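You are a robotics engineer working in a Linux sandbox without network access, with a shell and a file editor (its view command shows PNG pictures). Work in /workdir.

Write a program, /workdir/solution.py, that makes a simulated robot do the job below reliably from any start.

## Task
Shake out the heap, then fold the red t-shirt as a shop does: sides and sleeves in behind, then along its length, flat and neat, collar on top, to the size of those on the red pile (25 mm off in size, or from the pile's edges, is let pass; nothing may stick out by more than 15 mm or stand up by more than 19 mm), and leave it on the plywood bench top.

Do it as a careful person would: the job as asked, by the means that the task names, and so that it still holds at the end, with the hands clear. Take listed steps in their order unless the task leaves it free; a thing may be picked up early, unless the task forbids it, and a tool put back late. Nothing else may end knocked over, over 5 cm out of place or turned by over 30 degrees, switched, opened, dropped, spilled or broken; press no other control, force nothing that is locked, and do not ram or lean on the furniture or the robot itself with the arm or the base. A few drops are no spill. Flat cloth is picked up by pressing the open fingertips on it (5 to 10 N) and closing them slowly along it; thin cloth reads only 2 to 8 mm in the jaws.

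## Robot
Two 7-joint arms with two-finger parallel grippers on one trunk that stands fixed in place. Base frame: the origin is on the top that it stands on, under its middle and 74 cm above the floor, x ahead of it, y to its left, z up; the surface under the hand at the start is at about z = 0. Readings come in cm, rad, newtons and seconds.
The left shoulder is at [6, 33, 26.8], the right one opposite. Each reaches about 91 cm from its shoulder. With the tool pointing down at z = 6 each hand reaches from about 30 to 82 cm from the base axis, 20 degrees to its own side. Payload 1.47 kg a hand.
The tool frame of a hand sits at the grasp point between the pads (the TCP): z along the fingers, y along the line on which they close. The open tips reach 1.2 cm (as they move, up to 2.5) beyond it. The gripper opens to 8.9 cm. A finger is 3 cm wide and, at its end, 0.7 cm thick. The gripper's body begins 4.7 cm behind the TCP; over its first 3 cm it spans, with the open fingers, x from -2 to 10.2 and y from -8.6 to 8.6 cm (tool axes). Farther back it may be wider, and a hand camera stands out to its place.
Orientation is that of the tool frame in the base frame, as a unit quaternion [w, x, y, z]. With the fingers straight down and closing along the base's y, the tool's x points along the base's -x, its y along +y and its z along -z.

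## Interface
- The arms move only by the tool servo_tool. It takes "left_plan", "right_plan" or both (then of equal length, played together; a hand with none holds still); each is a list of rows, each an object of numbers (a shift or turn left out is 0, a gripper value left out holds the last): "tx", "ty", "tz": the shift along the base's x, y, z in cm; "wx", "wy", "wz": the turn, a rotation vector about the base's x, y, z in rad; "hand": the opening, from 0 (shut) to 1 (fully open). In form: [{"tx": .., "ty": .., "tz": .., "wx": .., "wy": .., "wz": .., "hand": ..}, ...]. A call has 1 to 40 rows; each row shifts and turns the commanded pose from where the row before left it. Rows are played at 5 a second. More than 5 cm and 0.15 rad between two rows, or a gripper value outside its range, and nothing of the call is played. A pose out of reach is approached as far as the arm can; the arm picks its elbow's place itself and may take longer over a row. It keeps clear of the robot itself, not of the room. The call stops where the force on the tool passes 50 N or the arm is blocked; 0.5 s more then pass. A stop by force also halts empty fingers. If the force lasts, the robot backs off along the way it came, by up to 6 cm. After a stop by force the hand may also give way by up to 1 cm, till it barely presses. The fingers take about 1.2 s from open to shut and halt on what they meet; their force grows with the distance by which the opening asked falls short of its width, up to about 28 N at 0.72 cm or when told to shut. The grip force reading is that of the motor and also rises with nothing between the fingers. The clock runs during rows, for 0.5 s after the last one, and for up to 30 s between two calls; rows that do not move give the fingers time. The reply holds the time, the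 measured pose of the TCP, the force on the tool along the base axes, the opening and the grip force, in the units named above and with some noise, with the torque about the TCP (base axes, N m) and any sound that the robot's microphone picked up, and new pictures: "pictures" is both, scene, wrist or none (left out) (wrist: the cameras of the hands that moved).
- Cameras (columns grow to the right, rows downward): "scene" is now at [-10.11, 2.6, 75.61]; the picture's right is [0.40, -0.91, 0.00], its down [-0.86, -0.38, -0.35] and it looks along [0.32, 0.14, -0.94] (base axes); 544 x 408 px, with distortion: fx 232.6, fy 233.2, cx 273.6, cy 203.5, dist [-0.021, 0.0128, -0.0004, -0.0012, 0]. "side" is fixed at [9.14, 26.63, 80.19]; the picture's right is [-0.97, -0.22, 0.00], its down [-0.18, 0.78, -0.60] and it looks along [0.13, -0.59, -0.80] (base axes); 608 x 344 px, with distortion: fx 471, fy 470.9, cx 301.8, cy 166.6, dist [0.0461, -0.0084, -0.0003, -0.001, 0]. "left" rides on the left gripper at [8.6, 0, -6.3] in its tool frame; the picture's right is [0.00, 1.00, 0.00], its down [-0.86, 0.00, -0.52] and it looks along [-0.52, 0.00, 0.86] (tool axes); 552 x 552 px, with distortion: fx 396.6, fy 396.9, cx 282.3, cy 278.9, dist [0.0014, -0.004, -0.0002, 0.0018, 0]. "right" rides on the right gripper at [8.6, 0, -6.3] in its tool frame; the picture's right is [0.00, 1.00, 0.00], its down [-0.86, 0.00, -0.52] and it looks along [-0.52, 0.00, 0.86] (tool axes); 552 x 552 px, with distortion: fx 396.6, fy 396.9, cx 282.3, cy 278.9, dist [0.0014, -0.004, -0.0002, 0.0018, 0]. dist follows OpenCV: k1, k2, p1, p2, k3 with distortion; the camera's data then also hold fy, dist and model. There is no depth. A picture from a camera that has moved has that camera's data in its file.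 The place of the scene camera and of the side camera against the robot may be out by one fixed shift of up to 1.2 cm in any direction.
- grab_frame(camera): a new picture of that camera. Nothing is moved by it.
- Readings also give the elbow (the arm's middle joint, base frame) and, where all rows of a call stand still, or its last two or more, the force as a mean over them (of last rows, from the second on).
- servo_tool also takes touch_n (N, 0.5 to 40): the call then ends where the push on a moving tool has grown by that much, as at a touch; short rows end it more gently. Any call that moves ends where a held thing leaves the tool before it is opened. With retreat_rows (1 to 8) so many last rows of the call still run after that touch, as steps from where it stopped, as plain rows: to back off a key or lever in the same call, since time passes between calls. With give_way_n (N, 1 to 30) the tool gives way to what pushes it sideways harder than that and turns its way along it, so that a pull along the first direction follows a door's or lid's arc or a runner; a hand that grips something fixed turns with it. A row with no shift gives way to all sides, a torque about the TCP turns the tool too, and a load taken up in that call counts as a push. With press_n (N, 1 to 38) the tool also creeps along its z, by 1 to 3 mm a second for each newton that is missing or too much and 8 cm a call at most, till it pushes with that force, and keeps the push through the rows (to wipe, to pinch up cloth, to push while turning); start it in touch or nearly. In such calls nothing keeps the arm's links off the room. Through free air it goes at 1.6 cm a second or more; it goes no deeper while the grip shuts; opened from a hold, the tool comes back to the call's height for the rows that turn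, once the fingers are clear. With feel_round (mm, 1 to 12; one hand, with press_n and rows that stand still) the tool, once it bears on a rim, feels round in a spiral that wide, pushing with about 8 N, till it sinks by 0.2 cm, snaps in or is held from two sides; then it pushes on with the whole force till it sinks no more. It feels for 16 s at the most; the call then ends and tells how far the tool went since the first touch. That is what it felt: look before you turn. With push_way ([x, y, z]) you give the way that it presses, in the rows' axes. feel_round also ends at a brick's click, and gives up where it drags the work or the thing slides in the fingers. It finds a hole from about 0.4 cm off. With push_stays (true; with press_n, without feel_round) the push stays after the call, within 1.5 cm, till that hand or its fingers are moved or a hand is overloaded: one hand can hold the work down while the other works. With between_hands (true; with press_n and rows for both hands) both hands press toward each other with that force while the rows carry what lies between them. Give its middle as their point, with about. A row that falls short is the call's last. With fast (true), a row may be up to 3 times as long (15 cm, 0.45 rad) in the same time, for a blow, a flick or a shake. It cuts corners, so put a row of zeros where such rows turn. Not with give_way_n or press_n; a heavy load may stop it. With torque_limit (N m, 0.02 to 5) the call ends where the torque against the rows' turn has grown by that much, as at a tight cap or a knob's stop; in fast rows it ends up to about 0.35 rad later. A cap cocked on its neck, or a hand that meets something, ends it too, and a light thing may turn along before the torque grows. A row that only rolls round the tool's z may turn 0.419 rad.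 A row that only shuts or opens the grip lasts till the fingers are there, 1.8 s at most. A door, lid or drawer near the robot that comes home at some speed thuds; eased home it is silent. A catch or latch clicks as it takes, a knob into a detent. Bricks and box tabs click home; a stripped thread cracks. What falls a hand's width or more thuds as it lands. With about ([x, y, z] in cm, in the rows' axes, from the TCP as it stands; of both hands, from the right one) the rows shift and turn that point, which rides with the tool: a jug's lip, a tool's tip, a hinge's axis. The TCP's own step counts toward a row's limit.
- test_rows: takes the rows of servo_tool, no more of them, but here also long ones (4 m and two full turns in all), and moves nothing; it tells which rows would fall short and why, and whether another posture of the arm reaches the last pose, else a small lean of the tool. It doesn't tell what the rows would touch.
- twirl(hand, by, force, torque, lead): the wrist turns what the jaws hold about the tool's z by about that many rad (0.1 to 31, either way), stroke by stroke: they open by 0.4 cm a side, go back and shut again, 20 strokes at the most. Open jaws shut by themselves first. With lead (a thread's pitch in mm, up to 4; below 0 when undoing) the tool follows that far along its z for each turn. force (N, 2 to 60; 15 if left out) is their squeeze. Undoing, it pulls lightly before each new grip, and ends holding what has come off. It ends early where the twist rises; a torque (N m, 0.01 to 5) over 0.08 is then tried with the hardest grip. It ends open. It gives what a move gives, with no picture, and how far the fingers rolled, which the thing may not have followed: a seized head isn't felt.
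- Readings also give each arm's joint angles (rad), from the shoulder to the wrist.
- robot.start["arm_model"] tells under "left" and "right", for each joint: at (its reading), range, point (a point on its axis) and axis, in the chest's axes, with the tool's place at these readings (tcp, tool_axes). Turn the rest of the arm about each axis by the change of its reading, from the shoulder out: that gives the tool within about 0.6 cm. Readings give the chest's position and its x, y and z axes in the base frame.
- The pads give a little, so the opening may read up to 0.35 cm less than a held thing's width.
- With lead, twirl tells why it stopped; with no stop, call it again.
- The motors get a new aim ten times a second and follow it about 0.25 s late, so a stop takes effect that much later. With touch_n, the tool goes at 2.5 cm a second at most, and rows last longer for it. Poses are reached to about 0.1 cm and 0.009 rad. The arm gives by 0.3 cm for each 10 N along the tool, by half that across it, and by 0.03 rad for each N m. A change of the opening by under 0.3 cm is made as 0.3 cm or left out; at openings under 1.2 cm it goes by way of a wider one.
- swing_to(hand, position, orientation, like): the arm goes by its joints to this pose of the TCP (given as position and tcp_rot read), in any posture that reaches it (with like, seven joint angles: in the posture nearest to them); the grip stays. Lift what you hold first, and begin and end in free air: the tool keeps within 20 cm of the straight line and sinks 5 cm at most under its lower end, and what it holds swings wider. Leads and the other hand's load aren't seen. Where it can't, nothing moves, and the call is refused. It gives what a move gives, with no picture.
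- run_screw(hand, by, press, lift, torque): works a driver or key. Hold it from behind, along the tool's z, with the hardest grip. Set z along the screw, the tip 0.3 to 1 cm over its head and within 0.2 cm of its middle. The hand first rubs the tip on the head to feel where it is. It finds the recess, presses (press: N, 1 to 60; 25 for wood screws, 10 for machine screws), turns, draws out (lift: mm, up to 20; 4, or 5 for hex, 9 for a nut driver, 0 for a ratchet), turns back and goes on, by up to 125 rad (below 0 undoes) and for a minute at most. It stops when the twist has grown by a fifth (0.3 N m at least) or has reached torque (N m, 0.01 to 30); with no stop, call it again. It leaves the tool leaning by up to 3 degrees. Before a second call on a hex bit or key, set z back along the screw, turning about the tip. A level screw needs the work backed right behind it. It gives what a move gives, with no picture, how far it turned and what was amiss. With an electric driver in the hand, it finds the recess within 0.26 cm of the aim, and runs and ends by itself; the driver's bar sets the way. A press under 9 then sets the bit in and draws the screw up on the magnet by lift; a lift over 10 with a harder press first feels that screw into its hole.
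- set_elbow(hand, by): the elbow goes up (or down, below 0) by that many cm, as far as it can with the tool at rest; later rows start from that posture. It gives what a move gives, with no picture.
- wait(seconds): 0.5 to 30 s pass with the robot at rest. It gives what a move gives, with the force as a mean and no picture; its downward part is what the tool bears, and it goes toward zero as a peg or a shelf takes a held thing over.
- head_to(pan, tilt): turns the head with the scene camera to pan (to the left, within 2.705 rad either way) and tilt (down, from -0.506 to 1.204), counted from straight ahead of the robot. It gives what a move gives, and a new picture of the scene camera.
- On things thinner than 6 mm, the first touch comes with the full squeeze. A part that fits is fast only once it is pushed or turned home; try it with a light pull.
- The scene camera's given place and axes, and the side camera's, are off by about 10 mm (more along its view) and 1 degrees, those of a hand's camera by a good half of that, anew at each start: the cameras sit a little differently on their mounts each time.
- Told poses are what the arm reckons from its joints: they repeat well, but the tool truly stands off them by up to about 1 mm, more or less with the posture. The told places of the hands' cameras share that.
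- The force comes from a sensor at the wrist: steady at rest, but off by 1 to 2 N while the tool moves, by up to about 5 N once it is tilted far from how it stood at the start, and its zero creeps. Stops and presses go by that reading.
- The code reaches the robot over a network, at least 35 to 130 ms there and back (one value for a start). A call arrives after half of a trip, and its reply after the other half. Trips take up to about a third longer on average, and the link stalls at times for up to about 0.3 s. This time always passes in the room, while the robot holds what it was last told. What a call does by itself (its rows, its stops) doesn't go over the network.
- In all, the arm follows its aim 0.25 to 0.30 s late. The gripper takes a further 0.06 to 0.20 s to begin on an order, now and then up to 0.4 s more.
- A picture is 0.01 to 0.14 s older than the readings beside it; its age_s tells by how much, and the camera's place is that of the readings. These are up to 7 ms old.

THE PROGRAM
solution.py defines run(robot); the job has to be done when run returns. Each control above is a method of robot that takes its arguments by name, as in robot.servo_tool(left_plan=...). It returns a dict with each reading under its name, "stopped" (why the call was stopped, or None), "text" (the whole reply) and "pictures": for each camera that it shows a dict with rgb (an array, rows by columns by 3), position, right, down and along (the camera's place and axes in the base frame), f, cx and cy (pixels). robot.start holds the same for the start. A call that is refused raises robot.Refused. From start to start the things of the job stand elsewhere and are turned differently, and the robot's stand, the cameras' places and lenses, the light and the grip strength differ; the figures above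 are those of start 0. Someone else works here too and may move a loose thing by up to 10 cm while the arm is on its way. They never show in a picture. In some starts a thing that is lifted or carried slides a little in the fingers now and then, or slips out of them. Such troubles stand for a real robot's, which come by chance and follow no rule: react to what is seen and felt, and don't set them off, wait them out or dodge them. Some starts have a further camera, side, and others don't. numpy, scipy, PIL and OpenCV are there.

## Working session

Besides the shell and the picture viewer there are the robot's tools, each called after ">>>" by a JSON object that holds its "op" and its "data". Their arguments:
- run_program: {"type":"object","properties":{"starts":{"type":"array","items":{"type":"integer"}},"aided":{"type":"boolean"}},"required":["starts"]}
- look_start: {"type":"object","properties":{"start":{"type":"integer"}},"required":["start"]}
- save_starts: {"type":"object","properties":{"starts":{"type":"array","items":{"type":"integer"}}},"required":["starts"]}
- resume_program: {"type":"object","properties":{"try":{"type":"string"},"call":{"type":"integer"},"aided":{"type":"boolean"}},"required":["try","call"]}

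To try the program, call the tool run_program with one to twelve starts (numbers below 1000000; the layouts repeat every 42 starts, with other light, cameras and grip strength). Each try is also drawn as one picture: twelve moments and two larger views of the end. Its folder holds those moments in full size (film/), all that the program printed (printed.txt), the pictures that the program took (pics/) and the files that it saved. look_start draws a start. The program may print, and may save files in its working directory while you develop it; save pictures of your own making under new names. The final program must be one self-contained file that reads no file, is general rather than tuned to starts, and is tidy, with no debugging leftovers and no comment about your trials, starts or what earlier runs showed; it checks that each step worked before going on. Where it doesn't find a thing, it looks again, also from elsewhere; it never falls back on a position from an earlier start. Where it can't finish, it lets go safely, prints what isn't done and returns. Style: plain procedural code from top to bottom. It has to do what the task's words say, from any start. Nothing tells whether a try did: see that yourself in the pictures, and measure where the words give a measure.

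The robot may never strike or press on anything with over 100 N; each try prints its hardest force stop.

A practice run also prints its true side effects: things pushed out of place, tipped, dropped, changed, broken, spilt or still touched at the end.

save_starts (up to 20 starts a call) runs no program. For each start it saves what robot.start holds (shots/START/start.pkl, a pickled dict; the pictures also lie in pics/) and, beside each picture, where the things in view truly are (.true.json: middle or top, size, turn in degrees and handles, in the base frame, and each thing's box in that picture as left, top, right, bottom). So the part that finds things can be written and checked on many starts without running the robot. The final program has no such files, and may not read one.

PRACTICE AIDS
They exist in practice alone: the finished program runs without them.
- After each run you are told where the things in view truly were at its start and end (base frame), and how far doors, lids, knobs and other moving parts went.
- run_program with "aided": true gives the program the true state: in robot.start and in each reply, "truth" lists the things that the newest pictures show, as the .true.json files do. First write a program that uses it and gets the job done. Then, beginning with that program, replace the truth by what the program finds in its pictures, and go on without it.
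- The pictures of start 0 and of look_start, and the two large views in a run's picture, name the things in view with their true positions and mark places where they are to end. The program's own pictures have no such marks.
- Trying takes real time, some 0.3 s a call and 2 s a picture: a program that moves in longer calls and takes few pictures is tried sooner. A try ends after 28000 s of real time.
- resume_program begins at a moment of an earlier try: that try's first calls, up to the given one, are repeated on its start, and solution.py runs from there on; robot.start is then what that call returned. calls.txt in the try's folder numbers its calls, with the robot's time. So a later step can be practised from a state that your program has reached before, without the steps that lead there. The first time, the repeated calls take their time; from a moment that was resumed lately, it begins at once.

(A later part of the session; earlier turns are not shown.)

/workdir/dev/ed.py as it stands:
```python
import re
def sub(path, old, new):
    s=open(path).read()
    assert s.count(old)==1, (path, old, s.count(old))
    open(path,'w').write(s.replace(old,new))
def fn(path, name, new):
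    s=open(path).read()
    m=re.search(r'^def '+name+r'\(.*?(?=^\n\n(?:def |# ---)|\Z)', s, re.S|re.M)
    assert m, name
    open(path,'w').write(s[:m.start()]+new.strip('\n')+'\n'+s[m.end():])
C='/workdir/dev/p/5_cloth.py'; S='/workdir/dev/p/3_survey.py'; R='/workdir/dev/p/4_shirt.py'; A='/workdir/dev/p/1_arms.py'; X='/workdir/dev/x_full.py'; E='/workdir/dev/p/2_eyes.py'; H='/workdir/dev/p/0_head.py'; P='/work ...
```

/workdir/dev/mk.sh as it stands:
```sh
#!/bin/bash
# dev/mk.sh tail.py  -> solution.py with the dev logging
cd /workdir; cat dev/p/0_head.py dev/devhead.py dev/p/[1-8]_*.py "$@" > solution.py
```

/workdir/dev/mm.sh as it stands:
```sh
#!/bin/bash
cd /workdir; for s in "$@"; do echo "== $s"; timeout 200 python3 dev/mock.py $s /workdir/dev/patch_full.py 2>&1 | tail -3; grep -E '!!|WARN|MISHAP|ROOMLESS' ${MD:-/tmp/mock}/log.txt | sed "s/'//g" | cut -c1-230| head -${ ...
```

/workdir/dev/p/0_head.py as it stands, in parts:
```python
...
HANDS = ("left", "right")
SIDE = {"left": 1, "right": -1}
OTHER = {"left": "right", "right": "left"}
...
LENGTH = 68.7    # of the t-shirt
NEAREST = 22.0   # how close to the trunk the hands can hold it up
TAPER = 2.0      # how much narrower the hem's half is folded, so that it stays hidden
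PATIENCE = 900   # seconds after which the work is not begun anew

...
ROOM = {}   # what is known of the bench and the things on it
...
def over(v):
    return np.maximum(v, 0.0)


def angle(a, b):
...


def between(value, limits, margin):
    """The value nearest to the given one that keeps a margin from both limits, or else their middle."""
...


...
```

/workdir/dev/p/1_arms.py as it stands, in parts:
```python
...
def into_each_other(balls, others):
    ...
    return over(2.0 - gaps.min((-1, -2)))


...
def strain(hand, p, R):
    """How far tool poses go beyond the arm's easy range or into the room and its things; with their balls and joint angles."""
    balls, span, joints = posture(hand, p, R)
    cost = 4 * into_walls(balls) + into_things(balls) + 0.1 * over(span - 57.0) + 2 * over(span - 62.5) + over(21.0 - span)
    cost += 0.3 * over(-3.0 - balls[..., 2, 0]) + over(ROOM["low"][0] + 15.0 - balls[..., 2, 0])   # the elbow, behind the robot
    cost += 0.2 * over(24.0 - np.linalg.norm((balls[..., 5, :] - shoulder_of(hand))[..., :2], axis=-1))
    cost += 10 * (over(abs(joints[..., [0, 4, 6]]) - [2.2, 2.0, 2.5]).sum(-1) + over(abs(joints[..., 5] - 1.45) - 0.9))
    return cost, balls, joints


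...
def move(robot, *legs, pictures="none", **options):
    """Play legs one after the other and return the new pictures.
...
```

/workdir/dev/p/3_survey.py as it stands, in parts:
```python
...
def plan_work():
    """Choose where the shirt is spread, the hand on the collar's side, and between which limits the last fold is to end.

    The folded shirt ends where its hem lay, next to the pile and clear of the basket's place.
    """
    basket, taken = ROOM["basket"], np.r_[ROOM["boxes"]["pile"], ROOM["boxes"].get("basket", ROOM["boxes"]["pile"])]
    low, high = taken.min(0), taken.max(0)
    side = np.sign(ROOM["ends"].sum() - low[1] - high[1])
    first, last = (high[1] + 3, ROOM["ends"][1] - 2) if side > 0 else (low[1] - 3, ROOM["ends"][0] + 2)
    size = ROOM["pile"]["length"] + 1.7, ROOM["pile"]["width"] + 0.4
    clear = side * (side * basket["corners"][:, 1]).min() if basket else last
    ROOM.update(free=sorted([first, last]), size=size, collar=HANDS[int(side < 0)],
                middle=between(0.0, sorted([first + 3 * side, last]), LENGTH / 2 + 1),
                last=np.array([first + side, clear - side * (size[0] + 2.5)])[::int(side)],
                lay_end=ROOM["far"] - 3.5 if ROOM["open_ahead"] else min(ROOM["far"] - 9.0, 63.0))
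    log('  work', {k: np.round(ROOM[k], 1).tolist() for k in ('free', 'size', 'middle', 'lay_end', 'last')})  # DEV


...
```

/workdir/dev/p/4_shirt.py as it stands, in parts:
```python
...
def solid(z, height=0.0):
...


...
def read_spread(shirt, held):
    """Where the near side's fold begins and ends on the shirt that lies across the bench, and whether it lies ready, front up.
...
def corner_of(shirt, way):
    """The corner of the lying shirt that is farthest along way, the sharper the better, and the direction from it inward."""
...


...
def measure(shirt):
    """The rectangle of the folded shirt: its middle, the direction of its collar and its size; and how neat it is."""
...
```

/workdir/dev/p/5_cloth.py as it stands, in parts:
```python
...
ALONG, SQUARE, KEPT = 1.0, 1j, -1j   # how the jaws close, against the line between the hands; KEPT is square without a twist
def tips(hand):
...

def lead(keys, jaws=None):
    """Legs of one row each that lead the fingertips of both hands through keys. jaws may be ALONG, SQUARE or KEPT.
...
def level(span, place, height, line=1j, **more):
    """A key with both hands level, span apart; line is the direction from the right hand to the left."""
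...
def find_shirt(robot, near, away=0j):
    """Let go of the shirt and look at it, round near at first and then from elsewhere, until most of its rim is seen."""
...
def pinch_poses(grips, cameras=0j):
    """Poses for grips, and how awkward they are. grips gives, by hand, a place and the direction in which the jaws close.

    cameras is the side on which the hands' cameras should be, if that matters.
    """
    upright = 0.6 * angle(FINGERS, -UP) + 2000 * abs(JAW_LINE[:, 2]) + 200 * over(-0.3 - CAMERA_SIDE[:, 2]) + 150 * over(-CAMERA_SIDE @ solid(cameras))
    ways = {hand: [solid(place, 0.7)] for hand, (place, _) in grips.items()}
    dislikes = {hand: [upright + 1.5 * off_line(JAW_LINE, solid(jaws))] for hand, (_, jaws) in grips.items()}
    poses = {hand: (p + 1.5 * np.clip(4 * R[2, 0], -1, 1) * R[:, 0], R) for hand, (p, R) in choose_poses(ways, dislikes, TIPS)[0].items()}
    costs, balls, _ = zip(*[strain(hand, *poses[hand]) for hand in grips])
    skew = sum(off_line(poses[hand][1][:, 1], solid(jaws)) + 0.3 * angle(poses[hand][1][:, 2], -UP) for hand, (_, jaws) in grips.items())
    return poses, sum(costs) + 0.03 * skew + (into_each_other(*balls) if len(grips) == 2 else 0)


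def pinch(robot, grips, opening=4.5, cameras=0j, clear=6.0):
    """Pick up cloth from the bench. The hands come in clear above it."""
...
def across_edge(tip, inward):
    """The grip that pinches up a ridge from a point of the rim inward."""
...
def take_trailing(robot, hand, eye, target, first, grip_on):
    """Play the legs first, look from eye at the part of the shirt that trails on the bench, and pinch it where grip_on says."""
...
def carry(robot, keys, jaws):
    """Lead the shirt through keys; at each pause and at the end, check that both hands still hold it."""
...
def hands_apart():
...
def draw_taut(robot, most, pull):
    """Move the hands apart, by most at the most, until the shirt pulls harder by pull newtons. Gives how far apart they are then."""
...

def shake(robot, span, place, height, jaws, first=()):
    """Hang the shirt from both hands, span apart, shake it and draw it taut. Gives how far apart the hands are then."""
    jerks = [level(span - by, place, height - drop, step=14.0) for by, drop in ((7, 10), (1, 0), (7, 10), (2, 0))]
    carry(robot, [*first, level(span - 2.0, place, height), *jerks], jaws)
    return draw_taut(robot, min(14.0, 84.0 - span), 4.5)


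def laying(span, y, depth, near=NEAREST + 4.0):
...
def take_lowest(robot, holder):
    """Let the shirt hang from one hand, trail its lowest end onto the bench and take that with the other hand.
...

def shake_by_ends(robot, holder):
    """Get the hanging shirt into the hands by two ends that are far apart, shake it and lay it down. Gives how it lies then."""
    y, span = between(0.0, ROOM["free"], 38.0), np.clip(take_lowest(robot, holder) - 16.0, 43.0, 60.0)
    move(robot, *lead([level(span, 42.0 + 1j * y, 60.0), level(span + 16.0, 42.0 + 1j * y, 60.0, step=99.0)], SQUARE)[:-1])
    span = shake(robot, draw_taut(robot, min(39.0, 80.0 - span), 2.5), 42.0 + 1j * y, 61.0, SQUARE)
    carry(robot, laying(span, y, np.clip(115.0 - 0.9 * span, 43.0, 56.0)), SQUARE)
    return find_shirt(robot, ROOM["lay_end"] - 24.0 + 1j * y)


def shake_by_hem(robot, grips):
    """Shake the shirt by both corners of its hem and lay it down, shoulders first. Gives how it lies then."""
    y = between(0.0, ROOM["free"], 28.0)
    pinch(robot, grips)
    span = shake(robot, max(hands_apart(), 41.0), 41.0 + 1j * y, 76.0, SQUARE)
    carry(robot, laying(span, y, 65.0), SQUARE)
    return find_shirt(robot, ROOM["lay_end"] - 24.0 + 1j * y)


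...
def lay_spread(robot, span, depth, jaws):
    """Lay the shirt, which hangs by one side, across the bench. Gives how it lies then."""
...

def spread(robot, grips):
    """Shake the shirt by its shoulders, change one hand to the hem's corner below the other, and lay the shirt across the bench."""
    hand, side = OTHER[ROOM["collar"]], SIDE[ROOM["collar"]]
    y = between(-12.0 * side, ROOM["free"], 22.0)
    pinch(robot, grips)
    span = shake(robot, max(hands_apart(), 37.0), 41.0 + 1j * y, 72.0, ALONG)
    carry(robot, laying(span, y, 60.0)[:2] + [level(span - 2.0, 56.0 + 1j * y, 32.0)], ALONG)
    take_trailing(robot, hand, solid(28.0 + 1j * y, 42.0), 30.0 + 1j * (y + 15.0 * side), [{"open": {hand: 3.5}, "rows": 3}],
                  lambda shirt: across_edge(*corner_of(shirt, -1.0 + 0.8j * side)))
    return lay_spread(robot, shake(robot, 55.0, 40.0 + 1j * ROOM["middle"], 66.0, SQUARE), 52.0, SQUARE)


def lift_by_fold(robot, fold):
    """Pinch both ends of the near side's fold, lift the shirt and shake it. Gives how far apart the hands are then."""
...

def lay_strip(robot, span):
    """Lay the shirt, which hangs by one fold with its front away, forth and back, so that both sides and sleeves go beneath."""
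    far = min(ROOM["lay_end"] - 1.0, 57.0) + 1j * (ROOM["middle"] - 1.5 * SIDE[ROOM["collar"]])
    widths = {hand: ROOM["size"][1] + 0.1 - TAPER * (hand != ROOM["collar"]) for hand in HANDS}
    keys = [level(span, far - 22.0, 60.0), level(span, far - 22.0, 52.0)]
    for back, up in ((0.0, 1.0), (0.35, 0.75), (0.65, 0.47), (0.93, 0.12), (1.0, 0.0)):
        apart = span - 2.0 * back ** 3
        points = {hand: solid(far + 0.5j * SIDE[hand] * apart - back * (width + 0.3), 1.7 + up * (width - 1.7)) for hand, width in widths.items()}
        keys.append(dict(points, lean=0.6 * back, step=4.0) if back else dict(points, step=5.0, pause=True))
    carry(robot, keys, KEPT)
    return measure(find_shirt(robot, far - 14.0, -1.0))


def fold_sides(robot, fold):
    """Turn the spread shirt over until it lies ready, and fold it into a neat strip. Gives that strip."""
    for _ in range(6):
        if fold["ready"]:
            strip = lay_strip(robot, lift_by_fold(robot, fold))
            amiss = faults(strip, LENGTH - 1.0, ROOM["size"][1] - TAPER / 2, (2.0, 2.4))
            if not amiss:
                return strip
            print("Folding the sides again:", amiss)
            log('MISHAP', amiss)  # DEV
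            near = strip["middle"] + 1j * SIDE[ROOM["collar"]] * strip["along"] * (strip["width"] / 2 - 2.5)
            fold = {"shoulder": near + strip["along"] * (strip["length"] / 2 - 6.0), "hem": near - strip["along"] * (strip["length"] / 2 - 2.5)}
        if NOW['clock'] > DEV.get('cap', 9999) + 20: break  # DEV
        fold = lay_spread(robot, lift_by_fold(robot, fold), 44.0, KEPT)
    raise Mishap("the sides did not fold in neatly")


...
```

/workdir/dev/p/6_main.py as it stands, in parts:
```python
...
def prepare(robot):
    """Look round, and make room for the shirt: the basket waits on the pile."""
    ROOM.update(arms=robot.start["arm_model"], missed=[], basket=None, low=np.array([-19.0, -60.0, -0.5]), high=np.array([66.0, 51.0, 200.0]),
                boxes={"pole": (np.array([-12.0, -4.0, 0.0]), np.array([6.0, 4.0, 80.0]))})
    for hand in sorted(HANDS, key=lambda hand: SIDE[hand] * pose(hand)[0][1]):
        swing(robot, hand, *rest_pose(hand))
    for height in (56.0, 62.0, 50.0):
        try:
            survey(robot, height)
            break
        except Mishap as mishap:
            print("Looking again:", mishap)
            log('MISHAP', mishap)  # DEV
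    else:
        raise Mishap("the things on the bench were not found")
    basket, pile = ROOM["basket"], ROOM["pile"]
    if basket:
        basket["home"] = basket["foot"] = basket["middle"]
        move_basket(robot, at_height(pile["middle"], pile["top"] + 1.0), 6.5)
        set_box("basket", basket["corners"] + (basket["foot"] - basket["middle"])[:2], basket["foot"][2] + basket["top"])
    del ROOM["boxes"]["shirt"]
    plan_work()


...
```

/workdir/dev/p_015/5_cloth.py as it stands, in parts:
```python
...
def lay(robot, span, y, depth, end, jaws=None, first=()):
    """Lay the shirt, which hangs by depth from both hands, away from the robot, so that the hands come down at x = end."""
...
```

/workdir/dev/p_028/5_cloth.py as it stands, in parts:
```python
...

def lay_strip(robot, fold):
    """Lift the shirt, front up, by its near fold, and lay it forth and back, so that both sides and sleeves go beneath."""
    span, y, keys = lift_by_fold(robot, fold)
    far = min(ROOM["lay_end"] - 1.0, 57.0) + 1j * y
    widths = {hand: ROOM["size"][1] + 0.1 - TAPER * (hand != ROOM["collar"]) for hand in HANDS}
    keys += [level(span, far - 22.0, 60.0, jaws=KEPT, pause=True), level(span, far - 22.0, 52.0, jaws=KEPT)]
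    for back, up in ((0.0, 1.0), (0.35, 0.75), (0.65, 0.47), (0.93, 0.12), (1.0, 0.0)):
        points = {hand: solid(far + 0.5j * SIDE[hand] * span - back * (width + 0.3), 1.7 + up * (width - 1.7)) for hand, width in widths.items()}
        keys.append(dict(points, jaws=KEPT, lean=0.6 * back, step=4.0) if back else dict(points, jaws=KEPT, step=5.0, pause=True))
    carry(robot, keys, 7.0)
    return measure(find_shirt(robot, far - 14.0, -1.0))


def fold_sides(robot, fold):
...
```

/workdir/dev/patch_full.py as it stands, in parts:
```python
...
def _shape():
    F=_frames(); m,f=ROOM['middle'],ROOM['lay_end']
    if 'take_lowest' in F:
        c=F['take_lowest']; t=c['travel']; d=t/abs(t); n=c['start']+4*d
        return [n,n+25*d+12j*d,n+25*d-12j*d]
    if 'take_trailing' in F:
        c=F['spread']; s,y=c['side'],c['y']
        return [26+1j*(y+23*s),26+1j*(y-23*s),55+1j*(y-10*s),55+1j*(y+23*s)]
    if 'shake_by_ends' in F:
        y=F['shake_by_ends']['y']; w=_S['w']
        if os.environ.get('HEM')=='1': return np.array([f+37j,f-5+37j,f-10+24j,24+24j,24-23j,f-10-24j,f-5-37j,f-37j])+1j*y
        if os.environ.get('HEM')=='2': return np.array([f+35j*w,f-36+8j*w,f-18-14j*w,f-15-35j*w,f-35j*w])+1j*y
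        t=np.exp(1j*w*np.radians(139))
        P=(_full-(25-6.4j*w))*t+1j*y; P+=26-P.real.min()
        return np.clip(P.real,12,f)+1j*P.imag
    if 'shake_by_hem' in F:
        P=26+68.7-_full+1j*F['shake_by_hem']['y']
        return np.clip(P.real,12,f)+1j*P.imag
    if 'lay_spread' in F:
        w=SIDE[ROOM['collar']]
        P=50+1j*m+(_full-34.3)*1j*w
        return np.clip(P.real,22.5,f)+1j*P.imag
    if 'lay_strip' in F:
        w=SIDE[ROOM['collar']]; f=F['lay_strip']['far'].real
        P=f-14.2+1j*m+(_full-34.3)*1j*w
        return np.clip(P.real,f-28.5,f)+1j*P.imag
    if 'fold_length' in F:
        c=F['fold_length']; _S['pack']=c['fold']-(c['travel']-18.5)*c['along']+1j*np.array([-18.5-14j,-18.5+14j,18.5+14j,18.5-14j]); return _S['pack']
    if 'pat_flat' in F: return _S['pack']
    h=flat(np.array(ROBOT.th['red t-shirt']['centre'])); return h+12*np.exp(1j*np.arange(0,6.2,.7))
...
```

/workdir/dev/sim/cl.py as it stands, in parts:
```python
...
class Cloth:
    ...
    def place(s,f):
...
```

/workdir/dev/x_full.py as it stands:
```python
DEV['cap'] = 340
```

```bash
cd /workdir; sed -n '/^#48 /,/^#66 /p' /tmp/mock2/log.txt | grep -v "yawed\|T \[" | sed -E 's/ F \[[^]]*\]//; s/\[ *[0-9]+ cpu [0-9.]+\] //' | cut -c1-150; grep work /tmp/mock2/log.txt; sed -n '/^#14 /,/^#21 /p' /tmp/mock1/log.txt | cut -c1-260 | grep -i basket
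```

```text
#48 112.3 12rows carry<shake_by_hem<shake_out<fold_shirt   
    l [62.99, 22.21, 4.09] w 0.4/25 q [0.5, 0.6, -0.4, 1.8, 0.3, 0.8, 1.5] el [26, 24, 47] off 6 tilt 0
    r [62.99, -22.21, 4.09] w 0.4/25 q [-0.3, 0.7, 0.6, 1.7, -0.5, 0.8, -1.1] el [28, -37, 46] off 8 tilt 0
#49 115.3 12rows look_down<find_shirt<shake_by_hem<shake_out   
    l [31.56, 15.98, 59.16] w 3.5/0 q [1.0, -0.5, -0.1, 1.4, -0.3, 1.9, 0.8] el [2, 40, 55] off 2 tilt 20
    r [31.56, -15.98, 59.16] w 3.5/0 q [-0.6, -0.7, 0.5, 1.4, 0.4, 1.9, 0.1] el [-5, -22, 52] off 18 tilt 20
  cuts [(163, 0.99, 8.0), (98, 0.82, 8.0), (97, 0.81, 8.0)]
  shoulders [13.6  0.3] [32.-21.j 32.+20.j]
#50 116.8 set_elbow pinch<spread<fold_shirt   
    r [31.56, -15.98, 59.16] w 3.5/0 q [0.6, -0.5, 0.1, 1.5, -0.2, 1.9, 0.6] el [-1, -37, 55] off 2 tilt 20
#51 119.2 9rows pinch<spread<fold_shirt   
    l [33.78, 19.34, 3.36] w 4.5/0 q [1.2, 0.1, -0.7, 2.6, 0.0, 0.7, -0.1] el [11, 29, 56] off 1 tilt 13
    r [33.84, -19.46, 3.36] w 4.5/0 q [0.7, 0.0, -0.3, 2.6, -0.0, 0.7, -0.1] el [12, -30, 56] off 0 tilt 13
#52 121.0 6rows pinch<spread<fold_shirt   
    l [33.78, 19.34, 3.36] w 0.4/25 q [1.2, 0.1, -0.7, 2.6, 0.0, 0.7, -0.1] el [11, 29, 56] off 1 tilt 13
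    r [33.84, -19.46, 3.36] w 0.4/25 q [0.7, 0.0, -0.3, 2.6, -0.0, 0.7, -0.1] el [12, -30, 56] off 0 tilt 13
#53 125.4 19rows carry<shake<spread<fold_shirt   
    l [38.83, 6.71, 73.03] w 0.4/25 q [1.1, -0.3, 0.0, 1.4, -1.0, 1.4, 0.9] el [4, 37, 56] off 0 tilt 65
    r [39.47, -30.63, 73.89] w 0.4/25 q [0.6, -0.3, -0.2, 0.9, -0.3, 1.8, 0.2] el [4, -36, 56] off 3 tilt 39
#54 126.8 14rows draw_taut<shake<spread<fold_shirt   
    l [38.83, 8.71, 73.03] w 0.4/25 q [1.1, -0.4, 0.0, 1.4, -1.0, 1.4, 0.9] el [3, 38, 56] off 0 tilt 65
    r [39.47, -32.63, 73.89] w 0.4/25 q [0.6, -0.3, -0.3, 0.9, -0.3, 1.8, 0.2] el [4, -36, 56] off 3 tilt 39
  length 41.3 [0.0, 0.0]
#55 128.8 7rows carry<spread<fold_shirt   
    l [24.49, 8.66, 66.86] w 0.4/25 q [1.1, -0.3, 0.2, 1.2, -0.7, 2.0, 1.0] el [3, 37, 56] off 3 tilt 39
    r [25.17, -32.68, 67.25] w 0.4/25 q [0.6, -0.5, -0.1, 1.1, -0.3, 2.2, 0.3] el [-2, -39, 55] off 6 tilt 20
#56 131.0 8rows carry<spread<fold_shirt   
    l [55.46, 7.66, 34.33] w 0.4/25 q [1.0, 0.1, -0.5, 1.7, -0.1, 1.2, 0.5] el [12, 28, 55] off 1 tilt 13
    r [56.0, -31.66, 34.37] w 0.4/25 q [0.6, 0.1, -0.6, 1.6, 0.0, 1.4, -0.0] el [13, -32, 56] off 1 tilt 0
#57 133.2 8rows look_at<take_trailing<spread<fold_shirt   
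    r [25.25, -4.56, 34.87] w 3.5/0 q [0.7, -0.6, 0.3, 2.2, -0.0, 1.3, 2.0] el [-4, -40, 54] off 6 tilt 13
#58 135.2 7rows pinch<take_trailing<spread<fold_shirt   
    r [28.13, 9.04, 3.11] w 4.5/0 q [0.8, 0.4, 0.3, 2.2, -0.2, 0.6, 2.1] el [16, -21, 52] off 3 tilt 0
#59 137.0 6rows pinch<take_trailing<spread<fold_shirt   
    r [28.13, 9.04, 3.11] w 0.4/25 q [0.8, 0.4, 0.3, 2.2, -0.2, 0.6, 2.1] el [16, -21, 52] off 3 tilt 0
#60 142.2 23rows carry<shake<spread<fold_shirt   
    l [39.04, 24.86, 67.51] w 0.4/25 q [1.1, -0.1, -0.2, 1.1, -1.1, 2.2, 1.8] el [8, 31, 56] off 0 tilt 52
    r [39.54, -28.35, 67.51] w 0.4/25 q [0.4, -0.3, -0.6, 1.2, 0.8, 2.0, -1.2] el [4, -37, 56] off 5 tilt 52
#61 144.0 14rows draw_taut<shake<spread<fold_shirt   
    l [39.04, 27.86, 67.51] w 0.4/25 q [1.1, -0.2, -0.2, 1.2, -1.1, 2.2, 1.8] el [7, 33, 57] off 1 tilt 52
    r [39.54, -31.35, 67.51] w 0.4/25 q [0.4, -0.2, -0.8, 1.2, 0.9, 2.1, -1.2] el [5, -37, 56] off 4 tilt 52
  length 59.0 [0.0, 0.0]
#62 146.0 7rows carry<lay_spread<spread<fold_shirt   
    l [21.73, 27.55, 59.34] w 0.4/25 q [1.2, -0.6, -0.1, 1.4, -0.4, 2.4, 2.3] el [2, 44, 54] off 5 tilt 13
    r [21.97, -31.82, 59.26] w 0.4/25 q [0.3, -0.6, -0.3, 1.4, 0.2, 2.3, -1.3] el [-6, -38, 54] off 12 tilt 20
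#63 148.8 11rows carry<lay_spread<spread<fold_shirt  WARN {'l short': 9.4} 
    l [63.02, 26.77, 4.1] w 0.4/25 q [0.8, 0.8, -0.8, 1.8, 0.7, 0.9, 1.2] el [25, 19, 45] off 13 tilt 0
    r [63.01, -29.77, 4.1] w 0.4/25 q [0.3, 0.6, -0.2, 1.8, 0.2, 0.8, -1.6] el [26, -29, 48] off 3 tilt 0
#64 150.3 set_elbow look_down<find_shirt<lay_spread<spread   
    l [63.02, 26.77, 4.1] w 0.4/25 q [0.2, 0.6, -0.1, 1.8, 0.1, 0.8, 1.6] el [26, 30, 48] off 1 tilt 0
#65 153.3 12rows look_down<find_shirt<lay_spread<spread   
    l [31.59, 14.52, 59.17] w 3.5/0 q [0.5, -0.4, 0.2, 1.4, -0.1, 1.9, 0.6] el [-1, 36, 56] off 3 tilt 20
    r [31.58, -17.52, 59.17] w 3.5/0 q [0.4, -0.5, 0.2, 1.5, -0.1, 1.8, 0.5] el [-3, -36, 55] off 4 tilt 20
  spread (49.7-34.3j) 89.7 fits 1.0 off -0.3 area 2516 hem [25.8-33.7j 36.5-32.3j  2. +13.2j] length 60.8 rib 0.0 None
#66 155.9 10rows pinch<lift_by_fold<fold_sides<fold_shirt   
  work {'free': [-43.7, 45.0], 'size': [38.9, 29.0], 'middle': 0.0, 'lay_end': 63.0, 'last': [-42.7, -29.4]}
#14 [    0 cpu 0.7] 25.2 3rows carry_basket<move_basket<prepare   
#15 [    1 cpu 0.7] 28.4 13rows carry_basket<move_basket<prepare   
#16 [    1 cpu 0.7] 29.2 1rows carry_basket<move_basket<prepare   
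#17 [    1 cpu 0.9] 34.4 23rows carry_basket<move_basket<prepare   
#18 [    1 cpu 0.9] 36.0 10rows carry_basket<move_basket<prepare   
#19 [    1 cpu 0.9] 37.8 6rows carry_basket<move_basket<prepare   
#20 [    1 cpu 1.0] 39.6 6rows look_closely<look_closely<find_basket<move_basket   
#21 [    1 cpu 1.0] 41.0 4rows look_closely<look_closely<find_basket<move_basket   
```

```bash
cd /workdir; cat > /tmp/e8.py <<'EOF'
exec(open('dev/ed.py').read())
fn(C,'shake','''def shake(robot, span, place, height, jaws, first=()):
    """Shake the shirt in both hands, span apart. Then bring it gently to a place and height, and draw it taut there."""
    jerks = [level(span - by, 39.0 + 1j * place.imag, max(height + 5.0, 62.0) - drop, step=step)
             for by, drop, step in ((2, 0, 7.5), (7, 10, 14), (1, 0, 14), (7, 10, 14), (2, 0, 14))]
    carry(robot, [*first, *jerks, level(span - 2.0, place, height, step=3.5)], jaws)
    draw_taut(robot, min(14.0, 84.0 - span), 4.5)
''')
fn(C,'laying','''def lay(robot, jaws, end, last=1.7):
    """Lay the shirt, from where it hangs, away from the robot as far as end. There the hands sink to the height last."""
    span, (x, y, z) = hands_apart(), (tips("left") + tips("right")) / 2
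    stops = [(0.0, x + 1.5, z - 5.0), (0.5, end, max(z - 2.0 - end + x, 4.0)), (2.5, end, last)]
    carry(robot, [level(span - slack, ahead + 1j * y, height) for slack, ahead, height in stops], jaws)
    return end - 24.0 + 1j * y
''')
fn(C,'shake_by_ends','''def shake_by_ends(robot, holder):
    """Get the hanging shirt into the hands by two ends that are far apart, shake it and lay it down. Gives how it lies then."""
    y, span = between(0.0, ROOM["free"], 38.0), np.clip(take_lowest(robot, holder) - 16.0, 43.0, 60.0)
    move(robot, *lead([level(span, 40.0 + 1j * y, 60.0), level(span + 16.0, 40.0 + 1j * y, 60.0, step=99.0)], SQUARE)[:-1])
    span = draw_taut(robot, min(39.0, 80.0 - span), 2.5)
    shake(robot, span, NEAR + 1j * y, np.clip(112.0 - 0.9 * span, 48.0, 61.0), SQUARE)
    return find_shirt(robot, lay(robot, SQUARE, ROOM["lay_end"]))
''')
fn(C,'shake_by_hem','''def shake_by_hem(robot, grips):
    """Shake the shirt by both corners of its hem and lay it down, shoulders first. Gives how it lies then."""
    pinch(robot, grips)
    shake(robot, max(hands_apart(), 42.0), NEAR + 1j * between(0.0, ROOM["free"], 28.0), 70.0, SQUARE)
    return find_shirt(robot, lay(robot, SQUARE, ROOM["lay_end"]))
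''')
fn(C,'lay_spread','''def lay_spread(robot, jaws):
    """Lay the shirt, which hangs by one side, across the bench. Gives how it lies then."""
    held = tips(ROOM["collar"])[1]
    return read_spread(find_shirt(robot, lay(robot, jaws, ROOM["lay_end"])), held)
''')
fn(C,'spread','''def spread(robot, grips):
    """Shake the shirt by its shoulders, change one hand to the hem's corner below the other, and lay the shirt across the bench."""
    hand, side = OTHER[ROOM["collar"]], SIDE[ROOM["collar"]]
    y = between(-12.0 * side, ROOM["free"], 22.0)
    pinch(robot, grips)
    shake(robot, max(hands_apart(), 38.0), NEAR + 1j * y, 65.0, ALONG)
    lay(robot, ALONG, 56.0, 31.0)
    take_trailing(robot, hand, solid(28.0 + 1j * y, 42.0), 30.0 + 1j * (y + 15.0 * side), [{"open": {hand: 3.5}, "rows": 3}],
                  lambda shirt: across_edge(*corner_of(shirt, -1.0 + 0.8j * side)))
    shake(robot, 56.0, NEAREST + 1j * ROOM["middle"], 58.0, SQUARE)
    return lay_spread(robot, SQUARE)
''')
fn(C,'lift_by_fold','''def lift_by_fold(robot, fold, x, height):
    """Pinch both ends of the near side's fold, lift the shirt, shake it and let it hang at x from that height."""
    collar, across = ROOM["collar"], 1j * np.exp(1j * np.angle(fold["shoulder"] - fold["hem"]))
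    pinch(robot, {collar: (fold["shoulder"], across), OTHER[collar]: (fold["hem"], across)})
    span, y = hands_apart(), 1j * ROOM["middle"]
    shake(robot, span + 2.5, x + y, height, KEPT, [level(span + 0.5, 35.0 + y, 25.0)])
''')
fn(C,'lay_strip','''def lay_strip(robot, fold):
    """Lift the shirt, front up, by its near fold, and lay it forth and back, so that both sides and sleeves go beneath."""
    far = min(ROOM["lay_end"] - 1.0, 57.0) + 1j * ROOM["middle"]
    lift_by_fold(robot, fold, far.real - 22.0, 59.0)
    span, widths = hands_apart(), {hand: ROOM["size"][1] + 0.1 - TAPER * (hand != ROOM["collar"]) for hand in HANDS}
    keys = [level(span, far - 22.0, 52.0)]
    for back, up in ((0.0, 1.0), (0.35, 0.75), (0.65, 0.47), (0.93, 0.12), (1.0, 0.0)):
        apart = span - 2.0 * back ** 3
        points = {hand: solid(far + 0.5j * SIDE[hand] * apart - back * (width + 0.3), 1.7 + up * (width - 1.7)) for hand, width in widths.items()}
        keys.append(dict(points, lean=0.6 * back, step=4.0) if back else dict(points, step=5.0, pause=True))
    carry(robot, keys, KEPT)
    return measure(find_shirt(robot, far - 14.0, -1.0))
''')
sub(C,'lay_strip(robot, lift_by_fold(robot, fold))','lay_strip(robot, fold)')
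sub(C,'''        fold = lay_spread(robot, lift_by_fold(robot, fold), 44.0, KEPT)''','''        lift_by_fold(robot, fold, NEAREST, 50.0)
        fold = lay_spread(robot, KEPT)''')
sub(C,'(into_each_other(*balls) if','(3 * into_each_other(*balls) if')
sub(H,'''NEAREST = 22.0   # how close to the trunk the hands can hold it up
''','''NEAREST = 22.0   # how close to the trunk the hands can hold it up
NEAR = 26.0      # how close to the trunk they can pinch it
''')
sub(S,'''middle=between(0.0, sorted([first + 3 * side, last]), LENGTH / 2 + 1),''','''middle=between(0.0, sorted([first + 3 * side, last]), LENGTH / 2 + 1) - 1.5 * side,''')
s=open(P).read()
s=s.replace("F['shake_by_hem']['y']","between(0.0, ROOM['free'], 28.0)").replace("m,f=ROOM['middle'],","m,f=ROOM['middle']+1.5*SIDE[ROOM['collar']],")
open(P,'w').write(s)
EOF
python3 /tmp/e8.py; export OPENBLAS_NUM_THREADS=1; dev/mk.sh dev/x_full.py; (MD=/tmp/mock1 W=1 N=7 dev/mm.sh 5 23 37 > /tmp/m1.txt &  MD=/tmp/mock2 HEM=1 N=7 dev/mm.sh 0 17 19  > /tmp/m2.txt; wait); cat /tmp/m1.txt /tmp/m2.txt | sed -E 's/\[ *[0-9]+ cpu [0-9.]+\] //' | cut -c1-170
```

```text
== 5
The t-shirt is folded.
#40 94.6 14rows look_down<find_shirt<shake_by_ends<shake_out  WARN {r short: 5.5} 
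#45 109.6 25rows carry<shake<spread<fold_shirt  WARN {l pole/5: 3.0} 
  !! {right short: (1.1, 14)} of 15
#57 138.3 15rows look_down<find_shirt<lay_spread<spread  WARN {r short: 5.6} 
#76 188.3 14rows look_down<find_shirt<fold_length<fold_shirt  WARN {l basket/12: 1.1} 
#82 202.5 40rows pat_flat<fold_shirt  WARN {r basket/12: 1.3} 
#102 238.1 5rows tidy_up   
== 23
Starting again: an arm has no room
The t-shirt is folded.
  !! {right short: (1.2, 5)} of 6
#19 37.6 6rows carry_basket<move_basket<prepare  WARN {r short: 13.0} 
  ROOMLESS carry shake right [ 31. -43.  69.] [ 28. -43.  67.] [0.  0.4 1.1] [ -9. -10. -11.] 0.0
#40 99.3 22rows carry<shake<spread<fold_shirt  WARN {l pole/5: 1.4, r walls: 1.1} 
  ROOMLESS carry shake left [25. -9. 60.] [22. -9. 59.] [0.1 0.8] [3. 3.] 0.0
  ROOMLESS carry shake right [ 25. -65.  61.] [ 22. -65.  60.] [0. 0.] [8. 7.] 0.0
  !! {left sidewall: (0.4, 22)} of 23
#126 314.9 7rows tidy_up   
== 37
The t-shirt is folded.
  ROOMLESS carry shake right [ 31. -21.  69.] [ 28. -21.  68.] [0.9 2.1] [-10. -12.] 0.0
#42 101.1 23rows carry<shake<spread<fold_shirt  WARN {l pole/4: 2.2, l pole/5: 4.8, r walls: 2.1} 
#45 105.1 2rows carry<shake<spread<fold_shirt  WARN {l pole/5: 1.3} 
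#55 131.4 12rows look_down<find_shirt<lay_spread<spread  WARN {r short: 4.7} 
#74 181.1 15rows carry<fold_length<fold_shirt  WARN {r short: 7.6, r basket/12: 3.3} 
  !! {arms: (0.6, 4)} of 17
#76 186.6 17rows look_down<find_shirt<fold_length<fold_shirt  WARN {r basket/12: 3.3, l clash: 3.7, r clash: 3.7} 
#102 235.2 5rows tidy_up   
== 0
The t-shirt is folded.
#113 259.6 2rows tidy_up   
== 17
The t-shirt is folded.
#99 237.6 40rows pat_flat<fold_shirt  WARN {r pile/11: 1.5} 
#117 269.0 10rows carry_basket<move_basket<tidy_up  WARN {r shirt/11: 1.1} 
#121 275.2 4rows tidy_up   
== 19
The t-shirt is folded.
  ROOMLESS carry shake left [25. 35. 54.] [22. 35. 52.] [0.8 2.2] [-10. -12.] 0.0
  ROOMLESS carry shake right [ 25. -30.  54.] [ 22. -30.  52.] [0. 0.] [-7. -9.] 0.0
#66 167.1 25rows carry<shake<lift_by_fold<fold_sides  WARN {l walls: 2.2} 
#92 226.8 40rows pat_flat<fold_shirt  WARN {l pile/12: 1.3} 
#113 263.5 2rows tidy_up   
```

```bash
cd /workdir; cat > /tmp/e9.py <<'EOF'
exec(open('dev/ed.py').read())
M='dev/p/6_main.py'
sub(A,'''    cost += 0.3 * over(-3.0 - balls[..., 2, 0]) + over(ROOM["low"][0] + 15.0 - balls[..., 2, 0])   # the elbow, behind the robot
''','''    elbow = balls[..., 2, :2]
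    cost += 0.3 * over(-3.0 - elbow[..., 0]) + (over(ROOM["low"][:2] + 15.0 - elbow) + over(elbow + 14.0 - ROOM["high"][:2])).sum(-1)
''')
sub(M,'''boxes={"pole": (np.array([-12.0, -4.0, 0.0]), np.array([6.0, 4.0, 80.0]))})''','''boxes={"trunk": np.array([[-12, -4, 0], [6, 4, 35.0]]), "neck": np.array([[-14, -4, 0], [2.5, 4, 80]])})''')
EOF
python3 /tmp/e9.py; export OPENBLAS_NUM_THREADS=1; dev/mk.sh dev/x_full.py; (MD=/tmp/mock1 W=1 N=7 dev/mm.sh 23 16 > /tmp/m1.txt &  MD=/tmp/mock2 HEM=1 N=7 dev/mm.sh 19 7 > /tmp/m2.txt; wait); cat /tmp/m1.txt /tmp/m2.txt | sed -E 's/\[ *[0-9]+ cpu [0-9.]+\] //' | cut -c1-170; cat dev/x_full.py; grep -n "choices" /tmp/mock1/log.txt | cut -c1-300
```

```text
== 23
The t-shirt is folded.
  !! {right short: (1.2, 5)} of 6
#19 37.6 6rows carry_basket<move_basket<prepare  WARN {r short: 13.0} 
  ROOMLESS carry shake right [ 31. -43.  69.] [ 28. -43.  67.] [0.  1.1] [-10. -11.] 0.0
#40 99.3 22rows carry<shake<spread<fold_shirt  WARN {l neck/5: 1.0, r walls: 1.1} 
#70 173.6 13rows look_down<find_shirt<fold_length<fold_shirt  WARN {l basket/12: 1.1} 
  !! {right short: (1.9, 10)} of 11
#87 210.0 11rows carry_basket<move_basket<tidy_up  WARN {r short: 13.4} 
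#97 229.1 5rows tidy_up   
== 16
The t-shirt is folded.
#54 128.8 14rows draw_taut<shake<spread<fold_shirt  WARN {r short: 8.6} 
  !! {right short: (0.2, 0)} of 12
#55 131.8 12rows carry<lay<lay_spread<spread  WARN {r short: 6.1} 
  !! {right short: (0.9, 15)} of 16
#56 135.6 16rows look_down<find_shirt<lay_spread<spread  WARN {r short: 5.7} 
#82 201.7 40rows pat_flat<fold_shirt  WARN {r pile/12: 2.0} 
#102 236.1 5rows tidy_up   
== 19
The t-shirt is folded.
  ROOMLESS carry shake left [25. 35. 54.] [22. 35. 52.] [0.8 2.2] [-10. -12.] 0.0
  ROOMLESS carry shake right [ 25. -30.  54.] [ 22. -30.  52.] [0. 0.] [-7. -9.] 0.0
#66 167.1 25rows carry<shake<lift_by_fold<fold_sides  WARN {l walls: 2.2} 
#92 226.8 40rows pat_flat<fold_shirt  WARN {l pile/12: 1.3} 
#113 263.5 2rows tidy_up   
== 7
The t-shirt is folded.
#26 58.1 38rows look_at<take_trailing<take_lowest<shake_out  WARN {r short: 11.8} 
#113 261.0 3rows tidy_up   
DEV['cap'] = 340
42:  basket choices [26.3, 26.0, 70.0, 69.8, 37.5, 37.1, 6.8, 0.4] right way [[29.0, -67.0, 7.0], [33.0, -66.0, 22.0], [41.0, -61.0, 24.0], [41.0, -54.0, 24.0], [41.0, -45.0, 24.0], [41.0, -34.0, 24.0], [41.0, -22.0, 24.0], [41.0, -10.0, 24.0], [41.0, 2.0, 16.0], [41.0, 13.0, 16.0], [39.0, 23.0, 16.
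274:  basket choices [30.1, 26.2, 72.2, 72.0, 31.2, 30.8, 6.8, 0.4] right way [[39.0, 23.0, 12.0], [41.0, 19.0, 17.0], [41.0, 8.0, 17.0], [41.0, -4.0, 17.0], [41.0, -16.0, 17.0], [41.0, -28.0, 17.0], [41.0, -40.0, 17.0], [41.0, -49.0, 17.0], [41.0, -57.0, 13.0], [37.0, -63.0, 9.0], [29.0, -67.0, 9.0
```

```bash
cd /workdir; echo "DEV['cap'] = 250" > dev/x_full.py; dev/mk.sh dev/x_full.py; python3 -c "import ast;ast.parse(open('solution.py').read())"
```

```text
(no output)
```

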